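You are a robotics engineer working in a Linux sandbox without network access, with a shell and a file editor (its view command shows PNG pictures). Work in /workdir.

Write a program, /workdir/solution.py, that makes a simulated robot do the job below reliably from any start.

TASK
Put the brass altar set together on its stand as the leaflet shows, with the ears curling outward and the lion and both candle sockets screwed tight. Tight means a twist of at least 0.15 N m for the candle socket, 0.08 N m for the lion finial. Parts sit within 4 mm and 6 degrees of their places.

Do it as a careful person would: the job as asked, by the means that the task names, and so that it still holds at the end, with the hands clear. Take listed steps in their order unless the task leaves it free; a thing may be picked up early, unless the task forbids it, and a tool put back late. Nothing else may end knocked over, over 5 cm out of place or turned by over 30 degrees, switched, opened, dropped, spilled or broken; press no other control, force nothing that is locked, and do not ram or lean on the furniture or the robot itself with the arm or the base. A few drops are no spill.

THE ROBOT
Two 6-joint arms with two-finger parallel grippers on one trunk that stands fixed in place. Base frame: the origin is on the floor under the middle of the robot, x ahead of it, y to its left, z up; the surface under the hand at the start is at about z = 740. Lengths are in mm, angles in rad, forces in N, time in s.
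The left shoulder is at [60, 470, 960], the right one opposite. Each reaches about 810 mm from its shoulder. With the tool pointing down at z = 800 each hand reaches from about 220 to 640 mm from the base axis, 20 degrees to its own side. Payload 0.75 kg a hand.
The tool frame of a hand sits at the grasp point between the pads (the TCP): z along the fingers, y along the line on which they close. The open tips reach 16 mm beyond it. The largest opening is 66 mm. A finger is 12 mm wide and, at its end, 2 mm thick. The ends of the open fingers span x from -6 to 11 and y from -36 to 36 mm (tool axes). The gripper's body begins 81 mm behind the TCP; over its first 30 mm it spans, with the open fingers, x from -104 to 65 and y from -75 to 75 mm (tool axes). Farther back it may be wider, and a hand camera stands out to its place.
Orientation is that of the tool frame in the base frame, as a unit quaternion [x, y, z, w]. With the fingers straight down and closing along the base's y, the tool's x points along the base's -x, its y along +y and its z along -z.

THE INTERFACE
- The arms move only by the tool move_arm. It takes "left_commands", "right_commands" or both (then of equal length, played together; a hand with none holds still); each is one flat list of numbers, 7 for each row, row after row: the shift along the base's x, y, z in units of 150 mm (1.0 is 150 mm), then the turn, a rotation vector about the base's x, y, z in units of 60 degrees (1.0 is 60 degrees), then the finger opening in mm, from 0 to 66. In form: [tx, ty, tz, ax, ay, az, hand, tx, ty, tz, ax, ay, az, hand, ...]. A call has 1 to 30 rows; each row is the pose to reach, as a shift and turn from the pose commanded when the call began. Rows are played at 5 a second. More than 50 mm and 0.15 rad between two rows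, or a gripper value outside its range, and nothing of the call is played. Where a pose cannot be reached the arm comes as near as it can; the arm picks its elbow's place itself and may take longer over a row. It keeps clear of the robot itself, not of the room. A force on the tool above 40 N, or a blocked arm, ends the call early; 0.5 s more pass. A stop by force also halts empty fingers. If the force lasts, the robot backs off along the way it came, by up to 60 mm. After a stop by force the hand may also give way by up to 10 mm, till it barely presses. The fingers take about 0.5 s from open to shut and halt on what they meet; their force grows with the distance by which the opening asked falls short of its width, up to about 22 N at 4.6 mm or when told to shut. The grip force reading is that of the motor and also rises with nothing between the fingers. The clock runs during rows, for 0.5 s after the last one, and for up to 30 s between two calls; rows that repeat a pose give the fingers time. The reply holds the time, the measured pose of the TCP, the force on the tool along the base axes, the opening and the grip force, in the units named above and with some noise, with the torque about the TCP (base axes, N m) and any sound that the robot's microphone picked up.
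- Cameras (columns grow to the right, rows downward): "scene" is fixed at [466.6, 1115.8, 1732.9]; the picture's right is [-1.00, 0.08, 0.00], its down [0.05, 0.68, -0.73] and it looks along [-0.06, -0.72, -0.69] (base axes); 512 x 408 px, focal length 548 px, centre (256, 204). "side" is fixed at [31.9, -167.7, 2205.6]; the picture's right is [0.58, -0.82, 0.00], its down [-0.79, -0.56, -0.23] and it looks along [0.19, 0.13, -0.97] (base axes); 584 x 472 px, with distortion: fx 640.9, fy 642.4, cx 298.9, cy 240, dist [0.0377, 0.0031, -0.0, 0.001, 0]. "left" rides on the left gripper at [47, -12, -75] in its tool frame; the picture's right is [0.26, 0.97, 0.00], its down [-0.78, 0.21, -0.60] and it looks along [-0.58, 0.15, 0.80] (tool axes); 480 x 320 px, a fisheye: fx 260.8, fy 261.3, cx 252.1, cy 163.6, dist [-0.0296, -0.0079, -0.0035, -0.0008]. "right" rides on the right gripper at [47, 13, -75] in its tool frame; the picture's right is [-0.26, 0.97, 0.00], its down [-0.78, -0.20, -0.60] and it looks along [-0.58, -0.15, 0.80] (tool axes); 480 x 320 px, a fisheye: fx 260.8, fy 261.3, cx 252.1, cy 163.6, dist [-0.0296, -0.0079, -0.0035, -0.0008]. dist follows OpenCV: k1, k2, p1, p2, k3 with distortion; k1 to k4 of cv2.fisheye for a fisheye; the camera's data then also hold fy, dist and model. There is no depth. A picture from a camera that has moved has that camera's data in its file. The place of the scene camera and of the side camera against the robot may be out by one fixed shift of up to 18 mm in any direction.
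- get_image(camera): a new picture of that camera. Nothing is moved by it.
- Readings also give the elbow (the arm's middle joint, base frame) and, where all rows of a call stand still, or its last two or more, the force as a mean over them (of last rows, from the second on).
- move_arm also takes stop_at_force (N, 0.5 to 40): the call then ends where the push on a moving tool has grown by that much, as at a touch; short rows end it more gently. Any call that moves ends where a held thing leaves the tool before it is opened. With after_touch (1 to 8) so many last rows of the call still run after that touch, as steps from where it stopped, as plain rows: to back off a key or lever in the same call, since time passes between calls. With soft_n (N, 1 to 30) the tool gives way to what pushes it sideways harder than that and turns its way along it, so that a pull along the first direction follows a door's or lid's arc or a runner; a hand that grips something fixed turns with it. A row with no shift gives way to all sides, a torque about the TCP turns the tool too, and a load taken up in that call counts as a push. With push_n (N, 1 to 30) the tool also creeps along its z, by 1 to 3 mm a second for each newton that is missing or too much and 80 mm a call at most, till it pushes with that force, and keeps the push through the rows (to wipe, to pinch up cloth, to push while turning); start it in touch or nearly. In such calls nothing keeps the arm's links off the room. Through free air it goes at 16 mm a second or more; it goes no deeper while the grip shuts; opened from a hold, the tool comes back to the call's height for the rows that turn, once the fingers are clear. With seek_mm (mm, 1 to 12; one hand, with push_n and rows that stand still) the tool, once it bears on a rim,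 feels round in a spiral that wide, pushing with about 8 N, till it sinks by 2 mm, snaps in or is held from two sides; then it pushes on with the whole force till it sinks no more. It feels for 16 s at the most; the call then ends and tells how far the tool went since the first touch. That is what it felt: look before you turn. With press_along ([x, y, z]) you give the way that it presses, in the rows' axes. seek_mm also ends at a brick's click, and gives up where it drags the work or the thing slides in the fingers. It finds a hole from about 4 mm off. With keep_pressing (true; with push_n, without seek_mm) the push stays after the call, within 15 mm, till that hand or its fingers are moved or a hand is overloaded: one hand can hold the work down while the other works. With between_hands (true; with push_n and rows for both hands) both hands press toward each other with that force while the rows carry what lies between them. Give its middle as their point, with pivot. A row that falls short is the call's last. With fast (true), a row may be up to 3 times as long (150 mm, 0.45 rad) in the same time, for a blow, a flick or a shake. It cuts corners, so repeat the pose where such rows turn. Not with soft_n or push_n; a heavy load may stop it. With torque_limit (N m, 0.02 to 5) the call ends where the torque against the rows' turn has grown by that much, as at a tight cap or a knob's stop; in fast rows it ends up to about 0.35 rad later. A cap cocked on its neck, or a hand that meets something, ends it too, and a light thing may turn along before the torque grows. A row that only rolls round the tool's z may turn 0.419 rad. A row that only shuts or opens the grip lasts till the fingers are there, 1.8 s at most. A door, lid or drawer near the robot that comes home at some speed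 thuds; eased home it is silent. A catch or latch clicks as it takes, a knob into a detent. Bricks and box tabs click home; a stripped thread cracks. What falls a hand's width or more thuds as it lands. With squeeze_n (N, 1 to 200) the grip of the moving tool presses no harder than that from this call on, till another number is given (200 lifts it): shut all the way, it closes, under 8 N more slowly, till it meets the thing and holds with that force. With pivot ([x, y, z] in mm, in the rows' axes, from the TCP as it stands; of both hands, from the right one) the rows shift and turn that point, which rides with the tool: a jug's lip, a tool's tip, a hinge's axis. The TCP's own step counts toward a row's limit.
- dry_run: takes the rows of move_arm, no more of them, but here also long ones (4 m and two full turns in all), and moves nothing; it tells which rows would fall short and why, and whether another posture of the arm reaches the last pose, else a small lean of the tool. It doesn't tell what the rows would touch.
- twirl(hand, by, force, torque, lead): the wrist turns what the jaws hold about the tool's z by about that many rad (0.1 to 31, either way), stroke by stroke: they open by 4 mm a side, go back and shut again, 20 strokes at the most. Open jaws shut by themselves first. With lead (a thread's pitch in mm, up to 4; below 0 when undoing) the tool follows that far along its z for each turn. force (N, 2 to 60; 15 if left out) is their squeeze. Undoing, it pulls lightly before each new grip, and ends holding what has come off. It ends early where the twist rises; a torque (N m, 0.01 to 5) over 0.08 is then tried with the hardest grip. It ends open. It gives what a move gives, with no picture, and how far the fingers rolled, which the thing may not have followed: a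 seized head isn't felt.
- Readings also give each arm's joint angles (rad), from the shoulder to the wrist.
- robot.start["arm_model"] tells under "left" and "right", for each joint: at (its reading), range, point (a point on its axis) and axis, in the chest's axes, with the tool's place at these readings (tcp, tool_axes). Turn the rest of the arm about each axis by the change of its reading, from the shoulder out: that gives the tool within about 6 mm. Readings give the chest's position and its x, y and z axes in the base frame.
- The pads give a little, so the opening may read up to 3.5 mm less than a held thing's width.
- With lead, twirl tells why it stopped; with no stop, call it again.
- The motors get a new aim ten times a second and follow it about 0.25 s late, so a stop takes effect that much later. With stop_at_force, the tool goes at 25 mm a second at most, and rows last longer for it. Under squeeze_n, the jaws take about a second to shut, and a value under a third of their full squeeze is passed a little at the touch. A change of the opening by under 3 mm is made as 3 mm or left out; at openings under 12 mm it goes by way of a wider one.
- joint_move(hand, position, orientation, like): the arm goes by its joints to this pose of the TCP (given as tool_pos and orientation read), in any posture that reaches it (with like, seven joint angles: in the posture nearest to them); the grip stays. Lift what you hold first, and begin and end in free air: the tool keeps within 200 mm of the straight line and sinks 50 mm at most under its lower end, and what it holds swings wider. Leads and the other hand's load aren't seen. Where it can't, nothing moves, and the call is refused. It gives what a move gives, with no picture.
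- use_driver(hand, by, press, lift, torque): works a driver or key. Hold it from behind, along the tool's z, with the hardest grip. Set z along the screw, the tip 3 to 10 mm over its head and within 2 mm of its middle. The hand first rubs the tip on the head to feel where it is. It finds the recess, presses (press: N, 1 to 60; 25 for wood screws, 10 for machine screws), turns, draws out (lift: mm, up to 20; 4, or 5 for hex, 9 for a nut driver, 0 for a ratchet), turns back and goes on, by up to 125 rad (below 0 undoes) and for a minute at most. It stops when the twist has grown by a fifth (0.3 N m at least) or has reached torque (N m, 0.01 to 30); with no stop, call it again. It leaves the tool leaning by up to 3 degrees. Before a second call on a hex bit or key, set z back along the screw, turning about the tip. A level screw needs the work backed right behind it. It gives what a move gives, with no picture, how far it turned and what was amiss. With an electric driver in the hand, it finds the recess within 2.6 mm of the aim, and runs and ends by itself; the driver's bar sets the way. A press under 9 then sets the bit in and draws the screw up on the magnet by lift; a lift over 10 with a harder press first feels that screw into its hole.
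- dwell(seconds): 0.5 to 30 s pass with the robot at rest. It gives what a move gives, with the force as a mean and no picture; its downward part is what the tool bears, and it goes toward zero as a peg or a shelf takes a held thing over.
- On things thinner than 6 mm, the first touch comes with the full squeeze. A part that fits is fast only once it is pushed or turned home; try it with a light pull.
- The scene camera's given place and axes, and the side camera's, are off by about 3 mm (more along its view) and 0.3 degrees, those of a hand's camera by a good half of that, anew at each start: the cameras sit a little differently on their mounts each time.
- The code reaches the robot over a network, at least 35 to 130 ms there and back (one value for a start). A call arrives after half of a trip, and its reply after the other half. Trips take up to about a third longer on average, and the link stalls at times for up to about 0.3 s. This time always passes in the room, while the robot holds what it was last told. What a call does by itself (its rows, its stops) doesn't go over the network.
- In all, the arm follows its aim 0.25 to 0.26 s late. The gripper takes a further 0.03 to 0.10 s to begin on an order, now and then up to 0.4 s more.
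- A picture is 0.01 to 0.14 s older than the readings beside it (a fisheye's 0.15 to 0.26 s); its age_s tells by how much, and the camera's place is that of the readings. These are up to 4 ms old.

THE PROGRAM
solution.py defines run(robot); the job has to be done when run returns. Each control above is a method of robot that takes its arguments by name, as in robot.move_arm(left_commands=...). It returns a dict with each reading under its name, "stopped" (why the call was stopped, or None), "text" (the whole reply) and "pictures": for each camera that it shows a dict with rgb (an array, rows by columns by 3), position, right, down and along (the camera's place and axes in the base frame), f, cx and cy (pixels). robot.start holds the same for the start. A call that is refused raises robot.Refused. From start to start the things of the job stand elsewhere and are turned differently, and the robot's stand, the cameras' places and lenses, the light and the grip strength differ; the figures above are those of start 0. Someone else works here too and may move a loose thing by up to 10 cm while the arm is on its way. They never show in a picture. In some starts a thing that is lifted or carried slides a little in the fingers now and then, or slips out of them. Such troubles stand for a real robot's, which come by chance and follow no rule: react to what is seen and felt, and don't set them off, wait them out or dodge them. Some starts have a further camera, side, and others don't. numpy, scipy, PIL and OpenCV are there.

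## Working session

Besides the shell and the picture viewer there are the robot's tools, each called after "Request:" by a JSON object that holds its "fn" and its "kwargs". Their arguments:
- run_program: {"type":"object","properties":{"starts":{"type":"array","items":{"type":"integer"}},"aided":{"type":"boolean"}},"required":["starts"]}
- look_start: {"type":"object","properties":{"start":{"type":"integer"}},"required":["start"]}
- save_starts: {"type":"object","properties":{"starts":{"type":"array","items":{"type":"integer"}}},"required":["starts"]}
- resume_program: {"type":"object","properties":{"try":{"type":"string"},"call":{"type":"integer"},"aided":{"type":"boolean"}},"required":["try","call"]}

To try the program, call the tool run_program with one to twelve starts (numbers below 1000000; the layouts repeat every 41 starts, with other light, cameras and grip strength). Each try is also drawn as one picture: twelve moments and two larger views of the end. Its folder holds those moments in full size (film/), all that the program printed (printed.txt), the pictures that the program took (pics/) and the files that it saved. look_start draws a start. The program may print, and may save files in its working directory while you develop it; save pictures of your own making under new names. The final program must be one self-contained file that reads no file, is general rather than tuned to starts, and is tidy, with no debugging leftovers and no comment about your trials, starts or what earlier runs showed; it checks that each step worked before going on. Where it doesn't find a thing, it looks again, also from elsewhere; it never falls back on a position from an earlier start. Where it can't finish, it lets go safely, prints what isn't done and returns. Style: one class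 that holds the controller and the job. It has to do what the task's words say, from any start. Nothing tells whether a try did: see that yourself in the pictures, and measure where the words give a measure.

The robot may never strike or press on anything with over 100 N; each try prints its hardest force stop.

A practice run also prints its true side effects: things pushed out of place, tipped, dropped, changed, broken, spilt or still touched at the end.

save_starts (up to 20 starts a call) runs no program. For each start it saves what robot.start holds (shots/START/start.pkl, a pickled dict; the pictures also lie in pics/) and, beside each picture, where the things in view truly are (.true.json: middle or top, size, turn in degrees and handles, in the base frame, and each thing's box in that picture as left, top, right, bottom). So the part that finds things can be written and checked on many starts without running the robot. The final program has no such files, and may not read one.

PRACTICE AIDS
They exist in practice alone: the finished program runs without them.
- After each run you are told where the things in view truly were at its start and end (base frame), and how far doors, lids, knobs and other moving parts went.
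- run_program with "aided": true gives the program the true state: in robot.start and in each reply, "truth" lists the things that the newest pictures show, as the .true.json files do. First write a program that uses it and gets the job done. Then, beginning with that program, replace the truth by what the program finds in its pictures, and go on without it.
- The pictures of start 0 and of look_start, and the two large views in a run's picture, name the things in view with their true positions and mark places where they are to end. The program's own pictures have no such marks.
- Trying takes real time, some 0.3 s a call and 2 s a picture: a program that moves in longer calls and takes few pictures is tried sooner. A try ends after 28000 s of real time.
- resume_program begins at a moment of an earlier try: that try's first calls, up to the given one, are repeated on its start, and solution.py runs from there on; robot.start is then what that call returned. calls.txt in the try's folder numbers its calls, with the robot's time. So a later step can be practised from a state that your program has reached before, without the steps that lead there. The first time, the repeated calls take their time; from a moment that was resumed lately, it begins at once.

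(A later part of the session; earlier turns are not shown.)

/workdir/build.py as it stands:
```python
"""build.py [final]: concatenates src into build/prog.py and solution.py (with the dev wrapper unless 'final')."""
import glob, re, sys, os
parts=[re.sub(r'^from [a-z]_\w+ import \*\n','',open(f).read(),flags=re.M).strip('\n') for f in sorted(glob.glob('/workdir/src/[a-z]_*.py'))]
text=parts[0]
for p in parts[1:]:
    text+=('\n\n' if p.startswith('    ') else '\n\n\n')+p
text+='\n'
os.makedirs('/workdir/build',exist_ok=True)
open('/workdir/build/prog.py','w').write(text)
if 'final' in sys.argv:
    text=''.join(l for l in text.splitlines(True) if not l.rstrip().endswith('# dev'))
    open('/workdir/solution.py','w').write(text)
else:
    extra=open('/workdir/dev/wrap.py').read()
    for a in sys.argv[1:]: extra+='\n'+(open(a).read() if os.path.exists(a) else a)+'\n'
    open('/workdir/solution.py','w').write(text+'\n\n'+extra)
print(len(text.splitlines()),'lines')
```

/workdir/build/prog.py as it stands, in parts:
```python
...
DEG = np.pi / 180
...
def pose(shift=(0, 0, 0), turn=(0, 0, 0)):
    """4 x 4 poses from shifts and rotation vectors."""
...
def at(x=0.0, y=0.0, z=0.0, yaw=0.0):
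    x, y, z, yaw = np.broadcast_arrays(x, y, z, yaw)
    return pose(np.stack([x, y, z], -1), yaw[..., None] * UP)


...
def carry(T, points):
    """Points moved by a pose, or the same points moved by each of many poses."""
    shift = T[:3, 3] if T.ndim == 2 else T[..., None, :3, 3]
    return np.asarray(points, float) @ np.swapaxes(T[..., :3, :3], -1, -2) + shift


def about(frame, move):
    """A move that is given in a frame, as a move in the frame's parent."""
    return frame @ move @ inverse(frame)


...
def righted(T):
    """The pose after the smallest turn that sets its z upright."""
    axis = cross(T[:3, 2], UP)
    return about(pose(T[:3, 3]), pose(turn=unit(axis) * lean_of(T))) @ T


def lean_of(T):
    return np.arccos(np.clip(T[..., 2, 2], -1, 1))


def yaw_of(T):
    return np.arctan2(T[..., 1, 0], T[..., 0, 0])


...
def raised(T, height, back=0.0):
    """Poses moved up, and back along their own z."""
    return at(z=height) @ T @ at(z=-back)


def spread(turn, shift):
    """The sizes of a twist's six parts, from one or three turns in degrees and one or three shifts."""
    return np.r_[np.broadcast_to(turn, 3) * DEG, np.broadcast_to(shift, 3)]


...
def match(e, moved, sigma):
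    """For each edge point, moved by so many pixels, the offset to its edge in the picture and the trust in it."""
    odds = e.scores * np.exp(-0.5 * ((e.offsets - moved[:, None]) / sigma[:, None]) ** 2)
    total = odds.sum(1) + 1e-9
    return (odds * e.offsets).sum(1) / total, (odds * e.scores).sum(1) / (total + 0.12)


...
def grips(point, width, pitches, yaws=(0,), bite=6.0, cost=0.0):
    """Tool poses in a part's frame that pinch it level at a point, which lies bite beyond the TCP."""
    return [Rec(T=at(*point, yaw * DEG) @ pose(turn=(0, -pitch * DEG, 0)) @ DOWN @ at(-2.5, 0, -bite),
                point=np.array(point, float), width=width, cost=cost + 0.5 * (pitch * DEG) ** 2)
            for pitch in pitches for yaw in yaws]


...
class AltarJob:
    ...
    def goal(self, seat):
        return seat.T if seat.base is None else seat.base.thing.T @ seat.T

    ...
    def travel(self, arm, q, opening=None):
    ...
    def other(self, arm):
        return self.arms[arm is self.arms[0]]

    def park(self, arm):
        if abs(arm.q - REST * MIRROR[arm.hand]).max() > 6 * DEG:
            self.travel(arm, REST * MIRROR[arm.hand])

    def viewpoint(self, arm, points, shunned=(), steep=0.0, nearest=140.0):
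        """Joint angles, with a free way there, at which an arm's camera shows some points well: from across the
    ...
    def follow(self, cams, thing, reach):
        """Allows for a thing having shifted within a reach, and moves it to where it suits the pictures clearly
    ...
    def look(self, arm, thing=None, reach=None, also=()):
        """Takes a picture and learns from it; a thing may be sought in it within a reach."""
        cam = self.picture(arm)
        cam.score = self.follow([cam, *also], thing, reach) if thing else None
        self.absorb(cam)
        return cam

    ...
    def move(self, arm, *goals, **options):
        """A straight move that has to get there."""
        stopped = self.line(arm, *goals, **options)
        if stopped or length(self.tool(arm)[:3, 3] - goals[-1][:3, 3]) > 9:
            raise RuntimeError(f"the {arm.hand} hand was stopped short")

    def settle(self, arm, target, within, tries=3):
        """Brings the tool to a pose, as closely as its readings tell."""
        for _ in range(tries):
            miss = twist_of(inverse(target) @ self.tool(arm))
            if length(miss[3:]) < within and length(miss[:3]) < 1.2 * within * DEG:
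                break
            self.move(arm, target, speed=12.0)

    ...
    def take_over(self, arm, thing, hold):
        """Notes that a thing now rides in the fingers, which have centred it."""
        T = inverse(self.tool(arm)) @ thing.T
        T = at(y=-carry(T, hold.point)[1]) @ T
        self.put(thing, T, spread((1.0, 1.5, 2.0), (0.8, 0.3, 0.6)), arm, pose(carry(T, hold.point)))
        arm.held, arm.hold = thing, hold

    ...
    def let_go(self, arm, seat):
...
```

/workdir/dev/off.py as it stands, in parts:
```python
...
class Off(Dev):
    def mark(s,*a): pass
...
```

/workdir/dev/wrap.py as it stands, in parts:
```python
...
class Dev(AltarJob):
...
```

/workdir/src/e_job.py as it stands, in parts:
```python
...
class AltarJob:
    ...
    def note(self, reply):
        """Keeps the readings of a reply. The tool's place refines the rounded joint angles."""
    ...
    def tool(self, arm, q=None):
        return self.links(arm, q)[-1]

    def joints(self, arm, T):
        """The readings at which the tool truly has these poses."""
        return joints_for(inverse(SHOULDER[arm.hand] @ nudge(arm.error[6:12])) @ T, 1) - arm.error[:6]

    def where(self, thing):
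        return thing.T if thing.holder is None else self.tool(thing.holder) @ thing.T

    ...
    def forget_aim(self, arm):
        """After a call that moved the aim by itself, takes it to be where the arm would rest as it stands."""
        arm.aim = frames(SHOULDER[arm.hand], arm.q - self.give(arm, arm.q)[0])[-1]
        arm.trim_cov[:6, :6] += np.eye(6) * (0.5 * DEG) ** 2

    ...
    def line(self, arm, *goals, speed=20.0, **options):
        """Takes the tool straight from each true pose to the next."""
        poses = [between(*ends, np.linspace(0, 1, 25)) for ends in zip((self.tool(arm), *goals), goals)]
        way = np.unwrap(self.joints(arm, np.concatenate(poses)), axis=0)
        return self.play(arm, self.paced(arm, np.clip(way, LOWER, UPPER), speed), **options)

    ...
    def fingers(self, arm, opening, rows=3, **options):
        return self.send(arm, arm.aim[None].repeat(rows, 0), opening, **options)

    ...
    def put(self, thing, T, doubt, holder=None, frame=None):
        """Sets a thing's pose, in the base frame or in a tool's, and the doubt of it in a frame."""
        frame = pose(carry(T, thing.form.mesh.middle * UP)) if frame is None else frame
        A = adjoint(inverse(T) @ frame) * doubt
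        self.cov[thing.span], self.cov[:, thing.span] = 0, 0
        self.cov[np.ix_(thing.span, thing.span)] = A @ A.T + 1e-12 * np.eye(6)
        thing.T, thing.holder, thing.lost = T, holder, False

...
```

```bash
cd /workdir
cat > dev/x_screw.py <<'E'
import re
def notes(r): return [l[:300] for l in r['text'].split('\n') if not re.match(r'(left|right)(_| joints allow)|clock|chest',l)]
def work(s):
    arm=next(a for a in s.arms if a.held); viewer=s.other(arm); t=arm.held; seat=next(x for x in s.seats if x.kind=='lion'); h=arm.hand
    def tell(w):
        G=s.goal(seat); W=s.where(t); print(f'[{s.robot.count}]',w,'off',(W[:3,3]-G[:3,3]),'yaw',round(yaw_of(W)/DEG),'lean',round(lean_of(W)/DEG,1),'tool',s.tool(arm)[:3,3]-G[:3,3],'roll',round(arm.q[5]/DEG),'F',arm.force,'M',arm.torque,'gap',arm.gap,t.fit)
    s.let_go(arm,seat); s.move(arm,raised(s.tool(arm),35,35),speed=10.0); s.look(viewer); s.look(arm); tell('released')
    vq=viewer.q.copy(); s.park(viewer)
    holds=grips((0,0,5.5),27.6,(0,),(0,180),12); P=np.array([righted(t.T)@x.T for x in holds]); q=s.joints(arm,P); print(q/DEG); k=abs(q[:,5]).argmin(); P=P[k]
    s.travel(arm,s.joints(arm,raised(P,65)),46); s.settle(arm,raised(P,65),1.0,4); s.look(arm); P=righted(t.T)@holds[k].T
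    s.settle(arm,raised(P,30),1.0); s.settle(arm,P,0.7); s.look(arm); tell('at')
    pts=carry(t.T,[(0,0,0),(0,0,10),(0,0,30)]); q=s.viewpoint(viewer,pts,[],0.2)
    if q is not None: s.travel(viewer,q,66)
    s.look(viewer); s.mark('ready')
    if MODE=='twirl':
      for i in range(14):
        r=s.note(s.robot.twirl(hand=h,by=np.pi,force=20,torque=0.12,lead=1.0)); s.forget_aim(arm); print(notes(r))
        s.look(viewer,t,spread((1,1,180),(1,1,2))); tell(f'twirl {i}')
        if 'ris' in r['text'] or 'tight' in r['text']: break
    else:
      C=pose(t.T[:3,3]); P=s.tool(arm)
      for i in range(12):
        s.fingers(arm,0); s.take_over(arm,t,holds[k]); tell('shut'); dz=s.tool(arm)[2,3]-P[2,3]
        for j in range(2):
            s.line(arm,raised(about(C,at(yaw=-(j+1)*45*DEG))@P,dz-0.5*(j+1)),speed=30.0,learn=False); s.look(viewer); tell('turned')
        W=s.where(t); s.fingers(arm,44); arm.held=None; s.put(t,W,spread((1,1,5),1),frame=pose(W[:3,3]))
        P=raised(P,W[2,3]-C[2,3]); C=pose(np.r_[C[:2,3],W[2,3]]); s.line(arm,P,speed=30.0)
Dev.work=work
E
export OMP_NUM_THREADS=1; python build.py "RESUME=('014_start19',132)" "MODE='twirl'" dev/x_screw.py
```

```text
1507 lines
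```

Request:
{"fn": "resume_program", "kwargs": {"try": "014_start19", "call": 132, "aided": true}}

```text
start 19: the program ran to its end; ended at 305 s after 22 calls; force stops 0; side effects: none; picture: runs/015_start19/film.png
truly, at the start (base frame, mm): altar stand middle [415.0, 50.0, 755.0], turned -90.0 degrees; candlestick foot middle [588.0, 35.0, 822.0], turned -6.0 degrees; brass baluster middle [244.0, 511.0, 763.0], turned 40.0 degrees; wax catcher middle [266.0, 247.0, 753.0], turned -87.0 degrees; brass sleeve middle [342.0, 394.0, 760.0], turned 4.0 degrees; altar candle middle [227.0, -97.0, 781.0], turned -84.0 degrees; candlestick foot middle [562.0, -184.0, 822.0], turned 34.0 degrees; brass baluster middle [445.0, -203.0, 763.0], turned 152.0 degrees; wax catcher middle [325.0, -368.0, 753.0], turned 56.0 degrees; brass sleeve middle [317.0, -89.0, 760.0], turned -97.0 degrees; altar candle middle [244.0, -256.0, 781.0], turned -84.0 degrees; brass incense burner middle [562.0, 279.0, 791.0], turned -70.0 degrees; burner ear middle [233.0, -156.0, 787.0], turned -84.0 degrees; burner ear middle [239.0, -212.0, 787.0], turned -84.0 degrees; burner lid middle [471.0, -411.0, 761.0], turned 87.0 degrees; candle socket middle [295.0, 354.0, 756.0], turned 174.0 degrees
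truly, at the end (base frame, mm): altar stand middle [415.0, 50.0, 755.0], turned -90.0 degrees; candlestick foot middle [588.0, 35.0, 822.0], turned -6.0 degrees; brass baluster middle [244.0, 511.0, 763.0], turned 40.0 degrees; wax catcher middle [266.0, 247.0, 753.0], turned -87.0 degrees; brass sleeve middle [342.0, 394.0, 760.0], turned 4.0 degrees; altar candle middle [227.0, -97.0, 781.0], turned -84.0 degrees; candlestick foot middle [562.0, -184.0, 822.0], turned 34.0 degrees; brass baluster middle [445.0, -203.0, 763.0], turned 152.0 degrees; wax catcher middle [325.0, -368.0, 753.0], turned 56.0 degrees; brass sleeve middle [317.0, -89.0, 760.0], turned -97.0 degrees; altar candle middle [244.0, -256.0, 781.0], turned -84.0 degrees; brass incense burner middle [416.0, 51.0, 815.0], turned -90.0 degrees; burner ear middle [233.0, -156.0, 787.0], turned -84.0 degrees; burner ear middle [239.0, -212.0, 787.0], turned -84.0 degrees; burner lid middle [416.0, 52.0, 881.0], turned -91.0 degrees; candle socket middle [295.0, 354.0, 756.0], turned 174.0 degrees
[136] released off [ 0.33 -0.31  6.27] yaw 2 lean 0.4 tool [ 1.16 44.05 49.79] roll -51 F [ 5.  -3.3 -2.8] M [ 0.04 -0.06  0.16] gap 43.2 0.67413884472708
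[[-48.87  43.64  49.37  -2.14  86.02 -49.65]
 [-49.28  42.72  51.05  -2.14  85.25 129.95]]
[150] at off [ 0.1  -0.12  6.19] yaw 3 lean 0.4 tool [ 2.44 -0.6  25.13] roll -49 F [ 7.8 -8.7 -0.5] M [ 0.02  0.08 -0.04] gap 46.2 0.4730158730158732
== 152 t=290 cpu=2 ready
['fingers rolled: 0.733', 'strokes: 2', 'stopped: the twist at the wrist rose to the torque asked for']
[154] twirl 0 off [ 0.13 -0.06  6.21] yaw -6 lean 0.4 tool [-0.47  0.54 24.21] roll 18 F [-2.77  3.52 -0.98] M [-0.09  0.01 -0.06] gap 42.4 0.6402614379084965
== 154 t=305 cpu=2 end
wall 43 in calls 42
```

```bash
cd /workdir && wc -l src/*.py dev/*.py && cat build.py
```

```text
   242 src/a_geom.py
   151 src/b_see.py
   130 src/c_arm.py
   139 src/d_parts.py
   459 src/e_job.py
   197 src/f_plan.py
   191 src/g_work.py
    76 dev/ba3.py
     8 dev/chk.py
    50 dev/design.py
    40 dev/meas.py
    70 dev/off.py
    37 dev/plan1.py
    10 dev/sh.py
    28 dev/t1.py
    32 dev/t2.py
    14 dev/t3.py
     3 dev/t4.py
    23 dev/util.py
    80 dev/wrap.py
     5 dev/x_noears.py
    28 dev/x_screw.py
    33 dev/x_views.py
  2046 total
"""build.py [final]: concatenates src into build/prog.py and solution.py (with the dev wrapper unless 'final')."""
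import glob, re, sys, os
parts=[re.sub(r'^from [a-z]_\w+ import \*\n','',open(f).read(),flags=re.M).strip('\n') for f in sorted(glob.glob('/workdir/src/[a-z]_*.py'))]
text=parts[0]
for p in parts[1:]:
    text+=('\n\n' if p.startswith('    ') else '\n\n\n')+p
text+='\n'
os.makedirs('/workdir/build',exist_ok=True)
open('/workdir/build/prog.py','w').write(text)
if 'final' in sys.argv:
    text=''.join(l for l in text.splitlines(True) if not l.rstrip().endswith('# dev'))
    open('/workdir/solution.py','w').write(text)
else:
    extra=open('/workdir/dev/wrap.py').read()
    for a in sys.argv[1:]: extra+='\n'+(open(a).read() if os.path.exists(a) else a)+'\n'
    open('/workdir/solution.py','w').write(text+'\n\n'+extra)
print(len(text.splitlines()),'lines')
```

```bash
cd /workdir && cat src/a_geom.py src/b_see.py
```

```text
"""Puts the brass altar set together on its stand.

The hand cameras find the parts by their outlines. Every picture also goes into one Kalman filter that holds the
parts' poses and the errors of both arms, so that a held part can be brought to its seat within a millimetre.
Lengths are in mm and angles in rad. A twist is three turns followed by three shifts.
"""
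import itertools
from types import SimpleNamespace as Rec

import cv2
import numpy as np
from scipy import ndimage
from scipy.linalg import block_diag
from scipy.spatial.transform import Rotation

DEG = np.pi / 180
UP = np.array([0.0, 0.0, 1.0])
TABLE_Z = 740.0
HANDS = ("left", "right")


# ---------------------------------------------------------------- poses and cameras

def length(v):
    return np.linalg.norm(v, axis=-1)


def unit(v):
    return v / (length(v)[..., None] + 1e-12)


def cross(a, b):
    return np.stack([a[..., 1] * b[..., 2] - a[..., 2] * b[..., 1], a[..., 2] * b[..., 0] - a[..., 0] * b[..., 2],
                     a[..., 0] * b[..., 1] - a[..., 1] * b[..., 0]], -1)


def pose(shift=(0, 0, 0), turn=(0, 0, 0)):
    """4 x 4 poses from shifts and rotation vectors."""
    shift, turn = np.broadcast_arrays(np.asarray(shift, float), np.asarray(turn, float))
    T = np.zeros(shift.shape[:-1] + (4, 4))
    T[..., :3, :3] = Rotation.from_rotvec(np.array(turn).reshape(-1, 3)).as_matrix().reshape(shift.shape + (3,))
    T[..., :3, 3], T[..., 3, 3] = shift, 1
    return T


def at(x=0.0, y=0.0, z=0.0, yaw=0.0):
    x, y, z, yaw = np.broadcast_arrays(x, y, z, yaw)
    return pose(np.stack([x, y, z], -1), yaw[..., None] * UP)


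def nudge(twist):
    return pose(twist[..., 3:], twist[..., :3])


def twist_of(T):
    turn = Rotation.from_matrix(T[..., :3, :3].reshape(-1, 3, 3)).as_rotvec()
    return np.concatenate([turn.reshape(T.shape[:-2] + (3,)), T[..., :3, 3]], -1)


def inverse(T):
    out = np.zeros(T.shape)
    out[..., :3, :3] = np.swapaxes(T[..., :3, :3], -1, -2)
    out[..., :3, 3] = -(out[..., :3, :3] @ T[..., :3, 3:])[..., 0]
    out[..., 3, 3] = 1
    return out


def carry(T, points):
    """Points moved by a pose, or the same points moved by each of many poses."""
    shift = T[:3, 3] if T.ndim == 2 else T[..., None, :3, 3]
    return np.asarray(points, float) @ np.swapaxes(T[..., :3, :3], -1, -2) + shift


def about(frame, move):
    """A move that is given in a frame, as a move in the frame's parent."""
    return frame @ move @ inverse(frame)


def between(A, B, share):
    """Poses on the straight way from A to B."""
    turn = twist_of(B @ inverse(A))[:3]
    share = np.asarray(share, float)[..., None]
    return pose(A[:3, 3] + share * (B[:3, 3] - A[:3, 3]), share * turn) @ pose(-A[:3, 3]) @ A


def adjoint(T):
    """Takes a twist from the frame T to its parent frame."""
    A = np.zeros((6, 6))
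    A[:3, :3] = A[3:, 3:] = T[:3, :3]
    A[3:, :3] = cross(T[:3, 3], T[:3, :3].T).T
    return A


def righted(T):
    """The pose after the smallest turn that sets its z upright."""
    axis = cross(T[:3, 2], UP)
    return about(pose(T[:3, 3]), pose(turn=unit(axis) * lean_of(T))) @ T


def lean_of(T):
    return np.arccos(np.clip(T[..., 2, 2], -1, 1))


def yaw_of(T):
    return np.arctan2(T[..., 1, 0], T[..., 0, 0])


def wrap(angle, period=2 * np.pi):
    return (angle + period / 2) % period - period / 2


def ramp(value, least, easy):
    """A cost that grows from 0 where a value is easy to 1 at its least, and is endless below that."""
    share = (easy - value) / (easy - least)
    return np.where(share > 1, np.inf, np.maximum(share, 0) ** 2)


def raised(T, height, back=0.0):
    """Poses moved up, and back along their own z."""
    return at(z=height) @ T @ at(z=-back)


def spread(turn, shift):
    """The sizes of a twist's six parts, from one or three turns in degrees and one or three shifts."""
    return np.r_[np.broadcast_to(turn, 3) * DEG, np.broadcast_to(shift, 3)]


def project(cam, X):
    """Fisheye pixels of points in the camera's frame."""
    r = np.hypot(X[..., 0], X[..., 1]) + 1e-9
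    t = np.minimum(np.arctan2(r, X[..., 2]), 1.45)
    s, k = t * t, cam.dist
    gain = t * (1 + s * (k[0] + s * (k[1] + s * (k[2] + s * k[3])))) / r
    return X[..., :2] * gain[..., None] * cam.f + cam.c


# ---------------------------------------------------------------- meshes

OTHER, BRASS, WOOD, RED, PINE, DARK, TEAL, STEEL = range(8)


def loft(rings, stuff, place=np.eye(4), capped=True):
    """A surface through rings of points that run anticlockwise about the way from the first to the last."""
    rings = np.array(rings, float)
    if capped:
        rings = np.concatenate([0 * rings[:1] + rings[0].mean(0), rings, 0 * rings[:1] + rings[-1].mean(0)])
    return carry(place, rings), np.broadcast_to(stuff, len(rings) - 1)


def circle(r, z, n=36):
    a = np.arange(n) * 2 * np.pi / n
    return np.c_[r * np.cos(a), r * np.sin(a), np.full(n, z)]


def oblong(a, b, z, corner=None):
    signs = [(1, 1), (-1, 1), (-1, -1), (1, -1)]
    if corner is None:
        return [(sx * a, sy * b, z) for sx, sy in signs]
    return [(sx * (a - corner) + corner * np.cos(t), sy * (b - corner) + corner * np.sin(t), z)
            for i, (sx, sy) in enumerate(signs) for t in (i + np.linspace(0, 1, 6)) * np.pi / 2]


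def turned(profile, stuff=BRASS, n=36, place=np.eye(4), capped=True):
    return loft([circle(r, z, n) for r, z in profile], stuff, place, capped)


def boxy(rings, stuff=BRASS, place=np.eye(4), capped=True):
    return loft([oblong(*ring) for ring in rings], stuff, place, capped)


def blob(centre, radii, lean=0.0):
    place = pose(centre, (0, lean * DEG, 0)) @ np.diag([*radii, 1])
    return turned([(np.sin(t), -np.cos(t)) for t in np.linspace(0, np.pi, 11)], n=16, place=place, capped=False)


def mesh(pieces):
    """Faces and edges of some lofts."""
    points, quads, edges, stuff = [], [], [], []
    for rings, bands in pieces:
        k, n = rings.shape[:2]
        v = sum(map(len, points)) + np.arange(k * n).reshape(k, n)
        f = sum(map(len, quads)) + np.arange((k - 1) * n).reshape(k - 1, n)
        w = np.roll(v, -1, 1)
        points.append(rings.reshape(-1, 3))
        quads.append(np.stack([v[:-1], w[:-1], w[1:], v[1:]], -1).reshape(-1, 4))
        edges.append(np.stack([v[1:-1], w[1:-1], f[:-1], f[1:]], -1).reshape(-1, 4))
        edges.append(np.stack([v[:-1], v[1:], np.roll(f, 1, 1), f], -1).reshape(-1, 4))
        stuff.append(np.repeat(bands, n))
    V, Q, E = np.concatenate(points), np.concatenate(quads), np.concatenate(edges)
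    N = unit(cross(V[Q[:, 2]] - V[Q[:, 0]], V[Q[:, 3]] - V[Q[:, 1]]))
    E = E[length(V[E[:, 0]] - V[E[:, 1]]) > 1e-6]
    middle = (V.min(0) + V.max(0)) / 2
    return Rec(V=V, Q=Q, E=E, N=N, offset=(N * V[Q].mean(1)).sum(1), stuff=np.concatenate(stuff),
               crease=(N[E[:, 2]] * N[E[:, 3]]).sum(1) < 0.6, middle=middle, radius=length(V - middle).max())


def first_hit(bodies, dirs):
    """Distance and stuff of what rays from the camera meet first. Bodies are (mesh, pose in the camera's frame)."""
    depth, stuff = np.full(len(dirs), np.inf), np.zeros(len(dirs), int)
    for m, T in bodies:
        middle = carry(T, m.middle)
        gap = middle @ middle - m.radius ** 2
        near = np.flatnonzero(dirs @ middle > np.sqrt(gap)) if gap > 0 else np.arange(len(dirs))
        if not len(near):
            continue
        eye = inverse(T)[:3, 3]
        height = m.offset - m.N @ eye
        front = np.flatnonzero(height < 0)
        corners = (m.V - eye)[m.Q[front]]
        walls = unit(cross(np.roll(corners, -1, 1), corners)).astype(np.float32)
        local = (dirs[near] @ T[:3, :3]).astype(np.float32)
        inside = local @ walls[:, 0].T >= -1e-7
        inside &= local @ walls[:, 2].T >= -1e-7
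        ray, face = np.nonzero(inside)
        keep = ((local[ray] * walls[face, 1]).sum(1) >= -1e-7) & ((local[ray] * walls[face, 3]).sum(1) >= -1e-7)
        ray, face = near[ray[keep]], front[face[keep]]
        t = height[face] / np.minimum((dirs[ray] @ T[:3, :3] * m.N[face]).sum(1), -1e-6)
        np.minimum.at(depth, ray, t)
        won = t <= depth[ray]
        stuff[ray[won]] = m.stuff[face[won]]
    return depth, stuff


def edge_points(m, T, step):
    """Points, about step radians apart, on the outline and creases of a mesh at the pose T in the camera's frame."""
    eye = inverse(T)[:3, 3]
    front = m.N @ eye > m.offset
    one, two = front[m.E[:, 2]], front[m.E[:, 3]]
    E = m.E[(one != two) | (m.crease & one)]
    a, along = m.V[E[:, 0]], m.V[E[:, 1]] - m.V[E[:, 0]]
    sight = a + along / 2 - eye
    span = length(cross(along, unit(sight))) / np.maximum(length(sight), 30) + 1e-9
    ends = np.cumsum(span)
    marks = np.arange(step / 2, span.sum(), step)
    i = np.minimum(np.searchsorted(ends, marks), len(ends) - 1)
    share = 1 - (ends[i] - marks) / span[i]
    E, x = E[i], a[i] + share[:, None] * along[i]
    inner = np.where(front[E[:, 2]], E[:, 2], E[:, 3])
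    outer = E[:, 2] + E[:, 3] - inner
    normal = unit(cross(along[i], x - eye))
    normal *= np.sign((normal * (x - m.V[m.Q[inner]].mean(1))).sum(1) + 1e-12)[:, None]
    return Rec(x=x, normal=normal, outline=~front[outer], inner=m.stuff[inner], outer=m.stuff[outer])
from a_geom import *


# ---------------------------------------------------------------- outlines in pictures

def stuff_maps(colour):
    """How much each pixel looks like each stuff, judged by its hue and brightness. Brass passes for pine, too."""
    def step(x):
        return 0.5 + 0.5 * np.tanh(x / 2)

    level, green, bright = np.log(colour + 12), colour[..., 1], colour.max(2)
    red, blue = level[..., 0] - level[..., 1], level[..., 2] - level[..., 1]
    table = (red < -0.12) & (blue > -0.15) & (green > 70)
    cast = np.median(blue[table]) if table.sum() > 2000 else 0.0
    sure = np.clip((bright - 15) / 35, 0.2, 1)  # the hue of a dark pixel is mostly grain
    red, blue = (red + 1.2 * cast) * sure, (blue - cast) * sure
    yellow = step((-blue - 0.19) / 0.04)
    pine = yellow * step((blue + 0.46) / 0.03) * step((red - 0.07) / 0.025) * step((205 - green) / 8)
    plain = 1 - yellow
    shine = plain * step((green - 238) / 5)
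    teal = plain * step((-red - 0.15) / 0.03) * step((bright - 45) / 5)
    crimson = plain * step((red - 0.56) / 0.05)
    dark = (plain - teal) * step((62 - bright) / 5) * step((0.12 - red) / 0.03)
    wood = np.maximum(plain - crimson - dark, 0) * step((red - 0.02) / 0.04) * step((190 - green) / 20)
    maps = {BRASS: yellow - pine + 0.7 * shine, WOOD: wood, RED: crimson, PINE: yellow, DARK: dark, TEAL: teal}
    return np.array([maps.get(stuff, 0 * red) * 255 for stuff in range(8)]).astype(np.uint8)


def read_camera(picture):
    """A hand camera's picture with its lens, its given pose, and what each pixel seems to show."""
    u, _, vt = np.linalg.svd(np.array([picture["right"], picture["down"], picture["along"]], float).T)
    given = pose(picture["position"])
    given[:3, :3] = u @ vt
    colour = cv2.GaussianBlur(np.asarray(picture["rgb"], np.float32), (0, 0), 0.6)
    black = cv2.morphologyEx((colour.max(2) < 5).astype(np.uint8), cv2.MORPH_OPEN, np.ones((5, 5)))
    return Rec(given=given, f=np.array([picture["f"], picture["fy"]], float), dist=picture["dist"], colour=colour,
               c=np.array([picture["cx"], picture["cy"]], float) - 0.5, stuff=stuff_maps(colour),
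               valid=255 * cv2.erode(1 - black, np.ones((7, 7)), borderValue=0))


def sample(image, uv):
    """Bilinear values of an image at an array of pixels."""
    flat = uv.reshape(-1, 2).astype(np.float32)
    count = len(flat)
    flat = np.resize(flat, (count // 1024 + 1, 1024, 2))
    out = cv2.remap(image, flat, None, cv2.INTER_LINEAR, borderMode=cv2.BORDER_REPLICATE)
    return out.reshape(-1, *image.shape[2:])[:count].reshape(uv.shape[:-1] + image.shape[2:])


def stuff_at(cam, stuff, uv):
    """How much the pixels look like the stuff that is named for each."""
    rows = cam.stuff.shape[1]
    spots = np.stack([uv[..., 0], np.clip(uv[..., 1], 0, rows - 1) + rows * np.asarray(stuff)], -1)
    return sample(cam.stuff.reshape(-1, cam.stuff.shape[2]), spots) / 255


def open_at(cam, uv):
    """Whether the pixels are in the picture and show something else than the dark robot."""
    return (sample(cam.valid, uv) == 255) & (stuff_at(cam, DARK, uv) < 0.5)


def some(rows, keep):
    return Rec(**{key: value[keep] for key, value in vars(rows).items()})


def visible_edges(cam, bodies, wanted, spacing=3.0):
    """The edge points of the wanted bodies that the camera should see, with the stuff on both of their sides."""
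    found = []
    for index in wanted:
        m, T = bodies[index]
        middle = carry(T, m.middle)
        far = length(middle)
        if far < m.radius or np.arccos(middle[2] / far) - np.arcsin(m.radius / far) < 1.05:
            e = edge_points(m, T, spacing / cam.f[0])
            e.body, e.X, e.M = np.full(len(e.x), index), carry(T, e.x), e.normal @ T[:3, :3].T
            found.append(vars(e))
    if not found:
        return None
    e = Rec(**{key: np.concatenate([f[key] for f in found]) for key in found[0]})
    e.uv = project(cam, e.X)
    e = some(e, (sample(cam.valid, e.uv) == 255) & (e.X[:, 2] > 5))
    e.size = length(e.X) / cam.f[0]
    depth, behind = first_hit(bodies, unit(e.X + e.M * (e.size * np.where(e.outline, 1.0, 0.2))[:, None]))
    e.outer = np.where(e.outline, behind, e.outer)
    e.step = project(cam, e.X + e.M * e.size[:, None]) - e.uv
    e.marked = (e.inner != e.outer) & (e.inner != STEEL)
    e = some(e, depth > length(e.X) - 1.0)
    return e if len(e.x) else None


def find_edges(cam, e, reach):
    """Looks across each edge point for the picture's edges: their offsets in pixels and how well they suit."""
    offsets = np.arange(-reach - 2.5, reach + 2.6, 0.5)
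    line = e.uv[:, None] + offsets[:, None] * e.step[:, None]
    along = unit(e.step)[:, None, ::-1] * [-1, 1]
    colour = sum(sample(cam.colour, line + k * along) for k in (-1.2, 0, 1.2)) / 3
    own = stuff_at(cam, e.inner[:, None], line)
    change = length(colour[:, 6:-4] - colour[:, 4:-6])
    strength = change / (12 + 0.12 * colour[:, 5:-5].mean(2))
    within, beyond = np.maximum(own[:, :-10], own[:, 2:-8]), np.minimum(own[:, 10:], own[:, 8:-2])
    suits = np.where(e.marked[:, None], np.clip(within - beyond, 0.03, 1), 0.4)
    dark = stuff_at(cam, DARK, line)
    suits = suits * np.where(((e.inner != DARK) & (e.outer != DARK))[:, None], 1 - 0.9 * dark[:, 10:], 1)
    score = suits * strength ** 2 / (strength ** 2 + 0.25) * (sample(cam.valid, line[:, 5:-5]) == 255)
    before, here, after = change[:, :-2], change[:, 1:-1], change[:, 2:]
    score = score[:, 1:-1] * ((here > before) & (here >= after))
    exact = offsets[6:-6] + 0.25 * (before - after) / np.minimum(before - 2 * here + after, -1e-3)
    best = np.argsort(-score, axis=1)[:, :4]
    e.scores = np.take_along_axis(score, best, 1)
    e.offsets = np.where(e.scores > 0, np.take_along_axis(exact, best, 1), 99.0)
    return e


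def match(e, moved, sigma):
    """For each edge point, moved by so many pixels, the offset to its edge in the picture and the trust in it."""
    odds = e.scores * np.exp(-0.5 * ((e.offsets - moved[:, None]) / sigma[:, None]) ** 2)
    total = odds.sum(1) + 1e-9
    return (odds * e.offsets).sum(1) / total, (odds * e.scores).sum(1) / (total + 0.12)


def contrast(cam, e, poses, gap):
    """For poses of a body in the camera's frame: the sum over its outline of its stuff inside less its stuff
    outside, and how many points of the outline are open to view."""
    inside, outside = (project(cam, carry(poses, e.x + e.normal * side)) for side in (-(min(gap, 3.0) + gap) / 2, gap))
    seen = open_at(cam, inside) & (sample(cam.valid, outside) == 255)
    return ((stuff_at(cam, e.inner, inside) - stuff_at(cam, e.inner, outside)) * seen).sum(-1), seen.sum(-1)


def best_pose(cams, shape, T, frame, reach, rng, rounds=4, tries=250):
    """The pose of a mesh, within a reach of twists in a frame, whose outline suits the pictures best; its score."""
    score = 0.0
    for k in range(rounds):
        twists = rng.uniform(-1, 1, (tries, 6)) * reach * 0.45 ** k
        twists[0] = 0
        poses = about(frame, nudge(twists)) @ T
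        lever = length(carry(T, shape.middle) - frame[:3, 3]) + shape.radius / 2
        coarse = (reach[:3].max() * lever + reach[3:].max()) * 0.45 ** k / 6
        total, seen, count = 0.0, 0.0, 0
        for cam in cams:
            back = inverse(cam.T)
            e = visible_edges(cam, [(shape, back @ T)] + cam.bodies, [0], 4.0)
            if e is not None and e.marked.sum() > 5:
                e = some(e, np.flatnonzero(e.marked)[::e.marked.sum() // 70 + 1])
                gain, points = contrast(cam, e, back @ poses, max(coarse, 1.5 * np.median(e.size)))
                total, seen, count = total + gain, seen + points, count + len(e.x)
        if not count:
            return T, 0.0
        scores = total / np.maximum(seen, 0.7 * np.max(seen) + 10)
        T, score = poses[scores.argmax()], scores.max()
        frame = about(frame, nudge(twists[scores.argmax()])) @ frame
    return T, score
```

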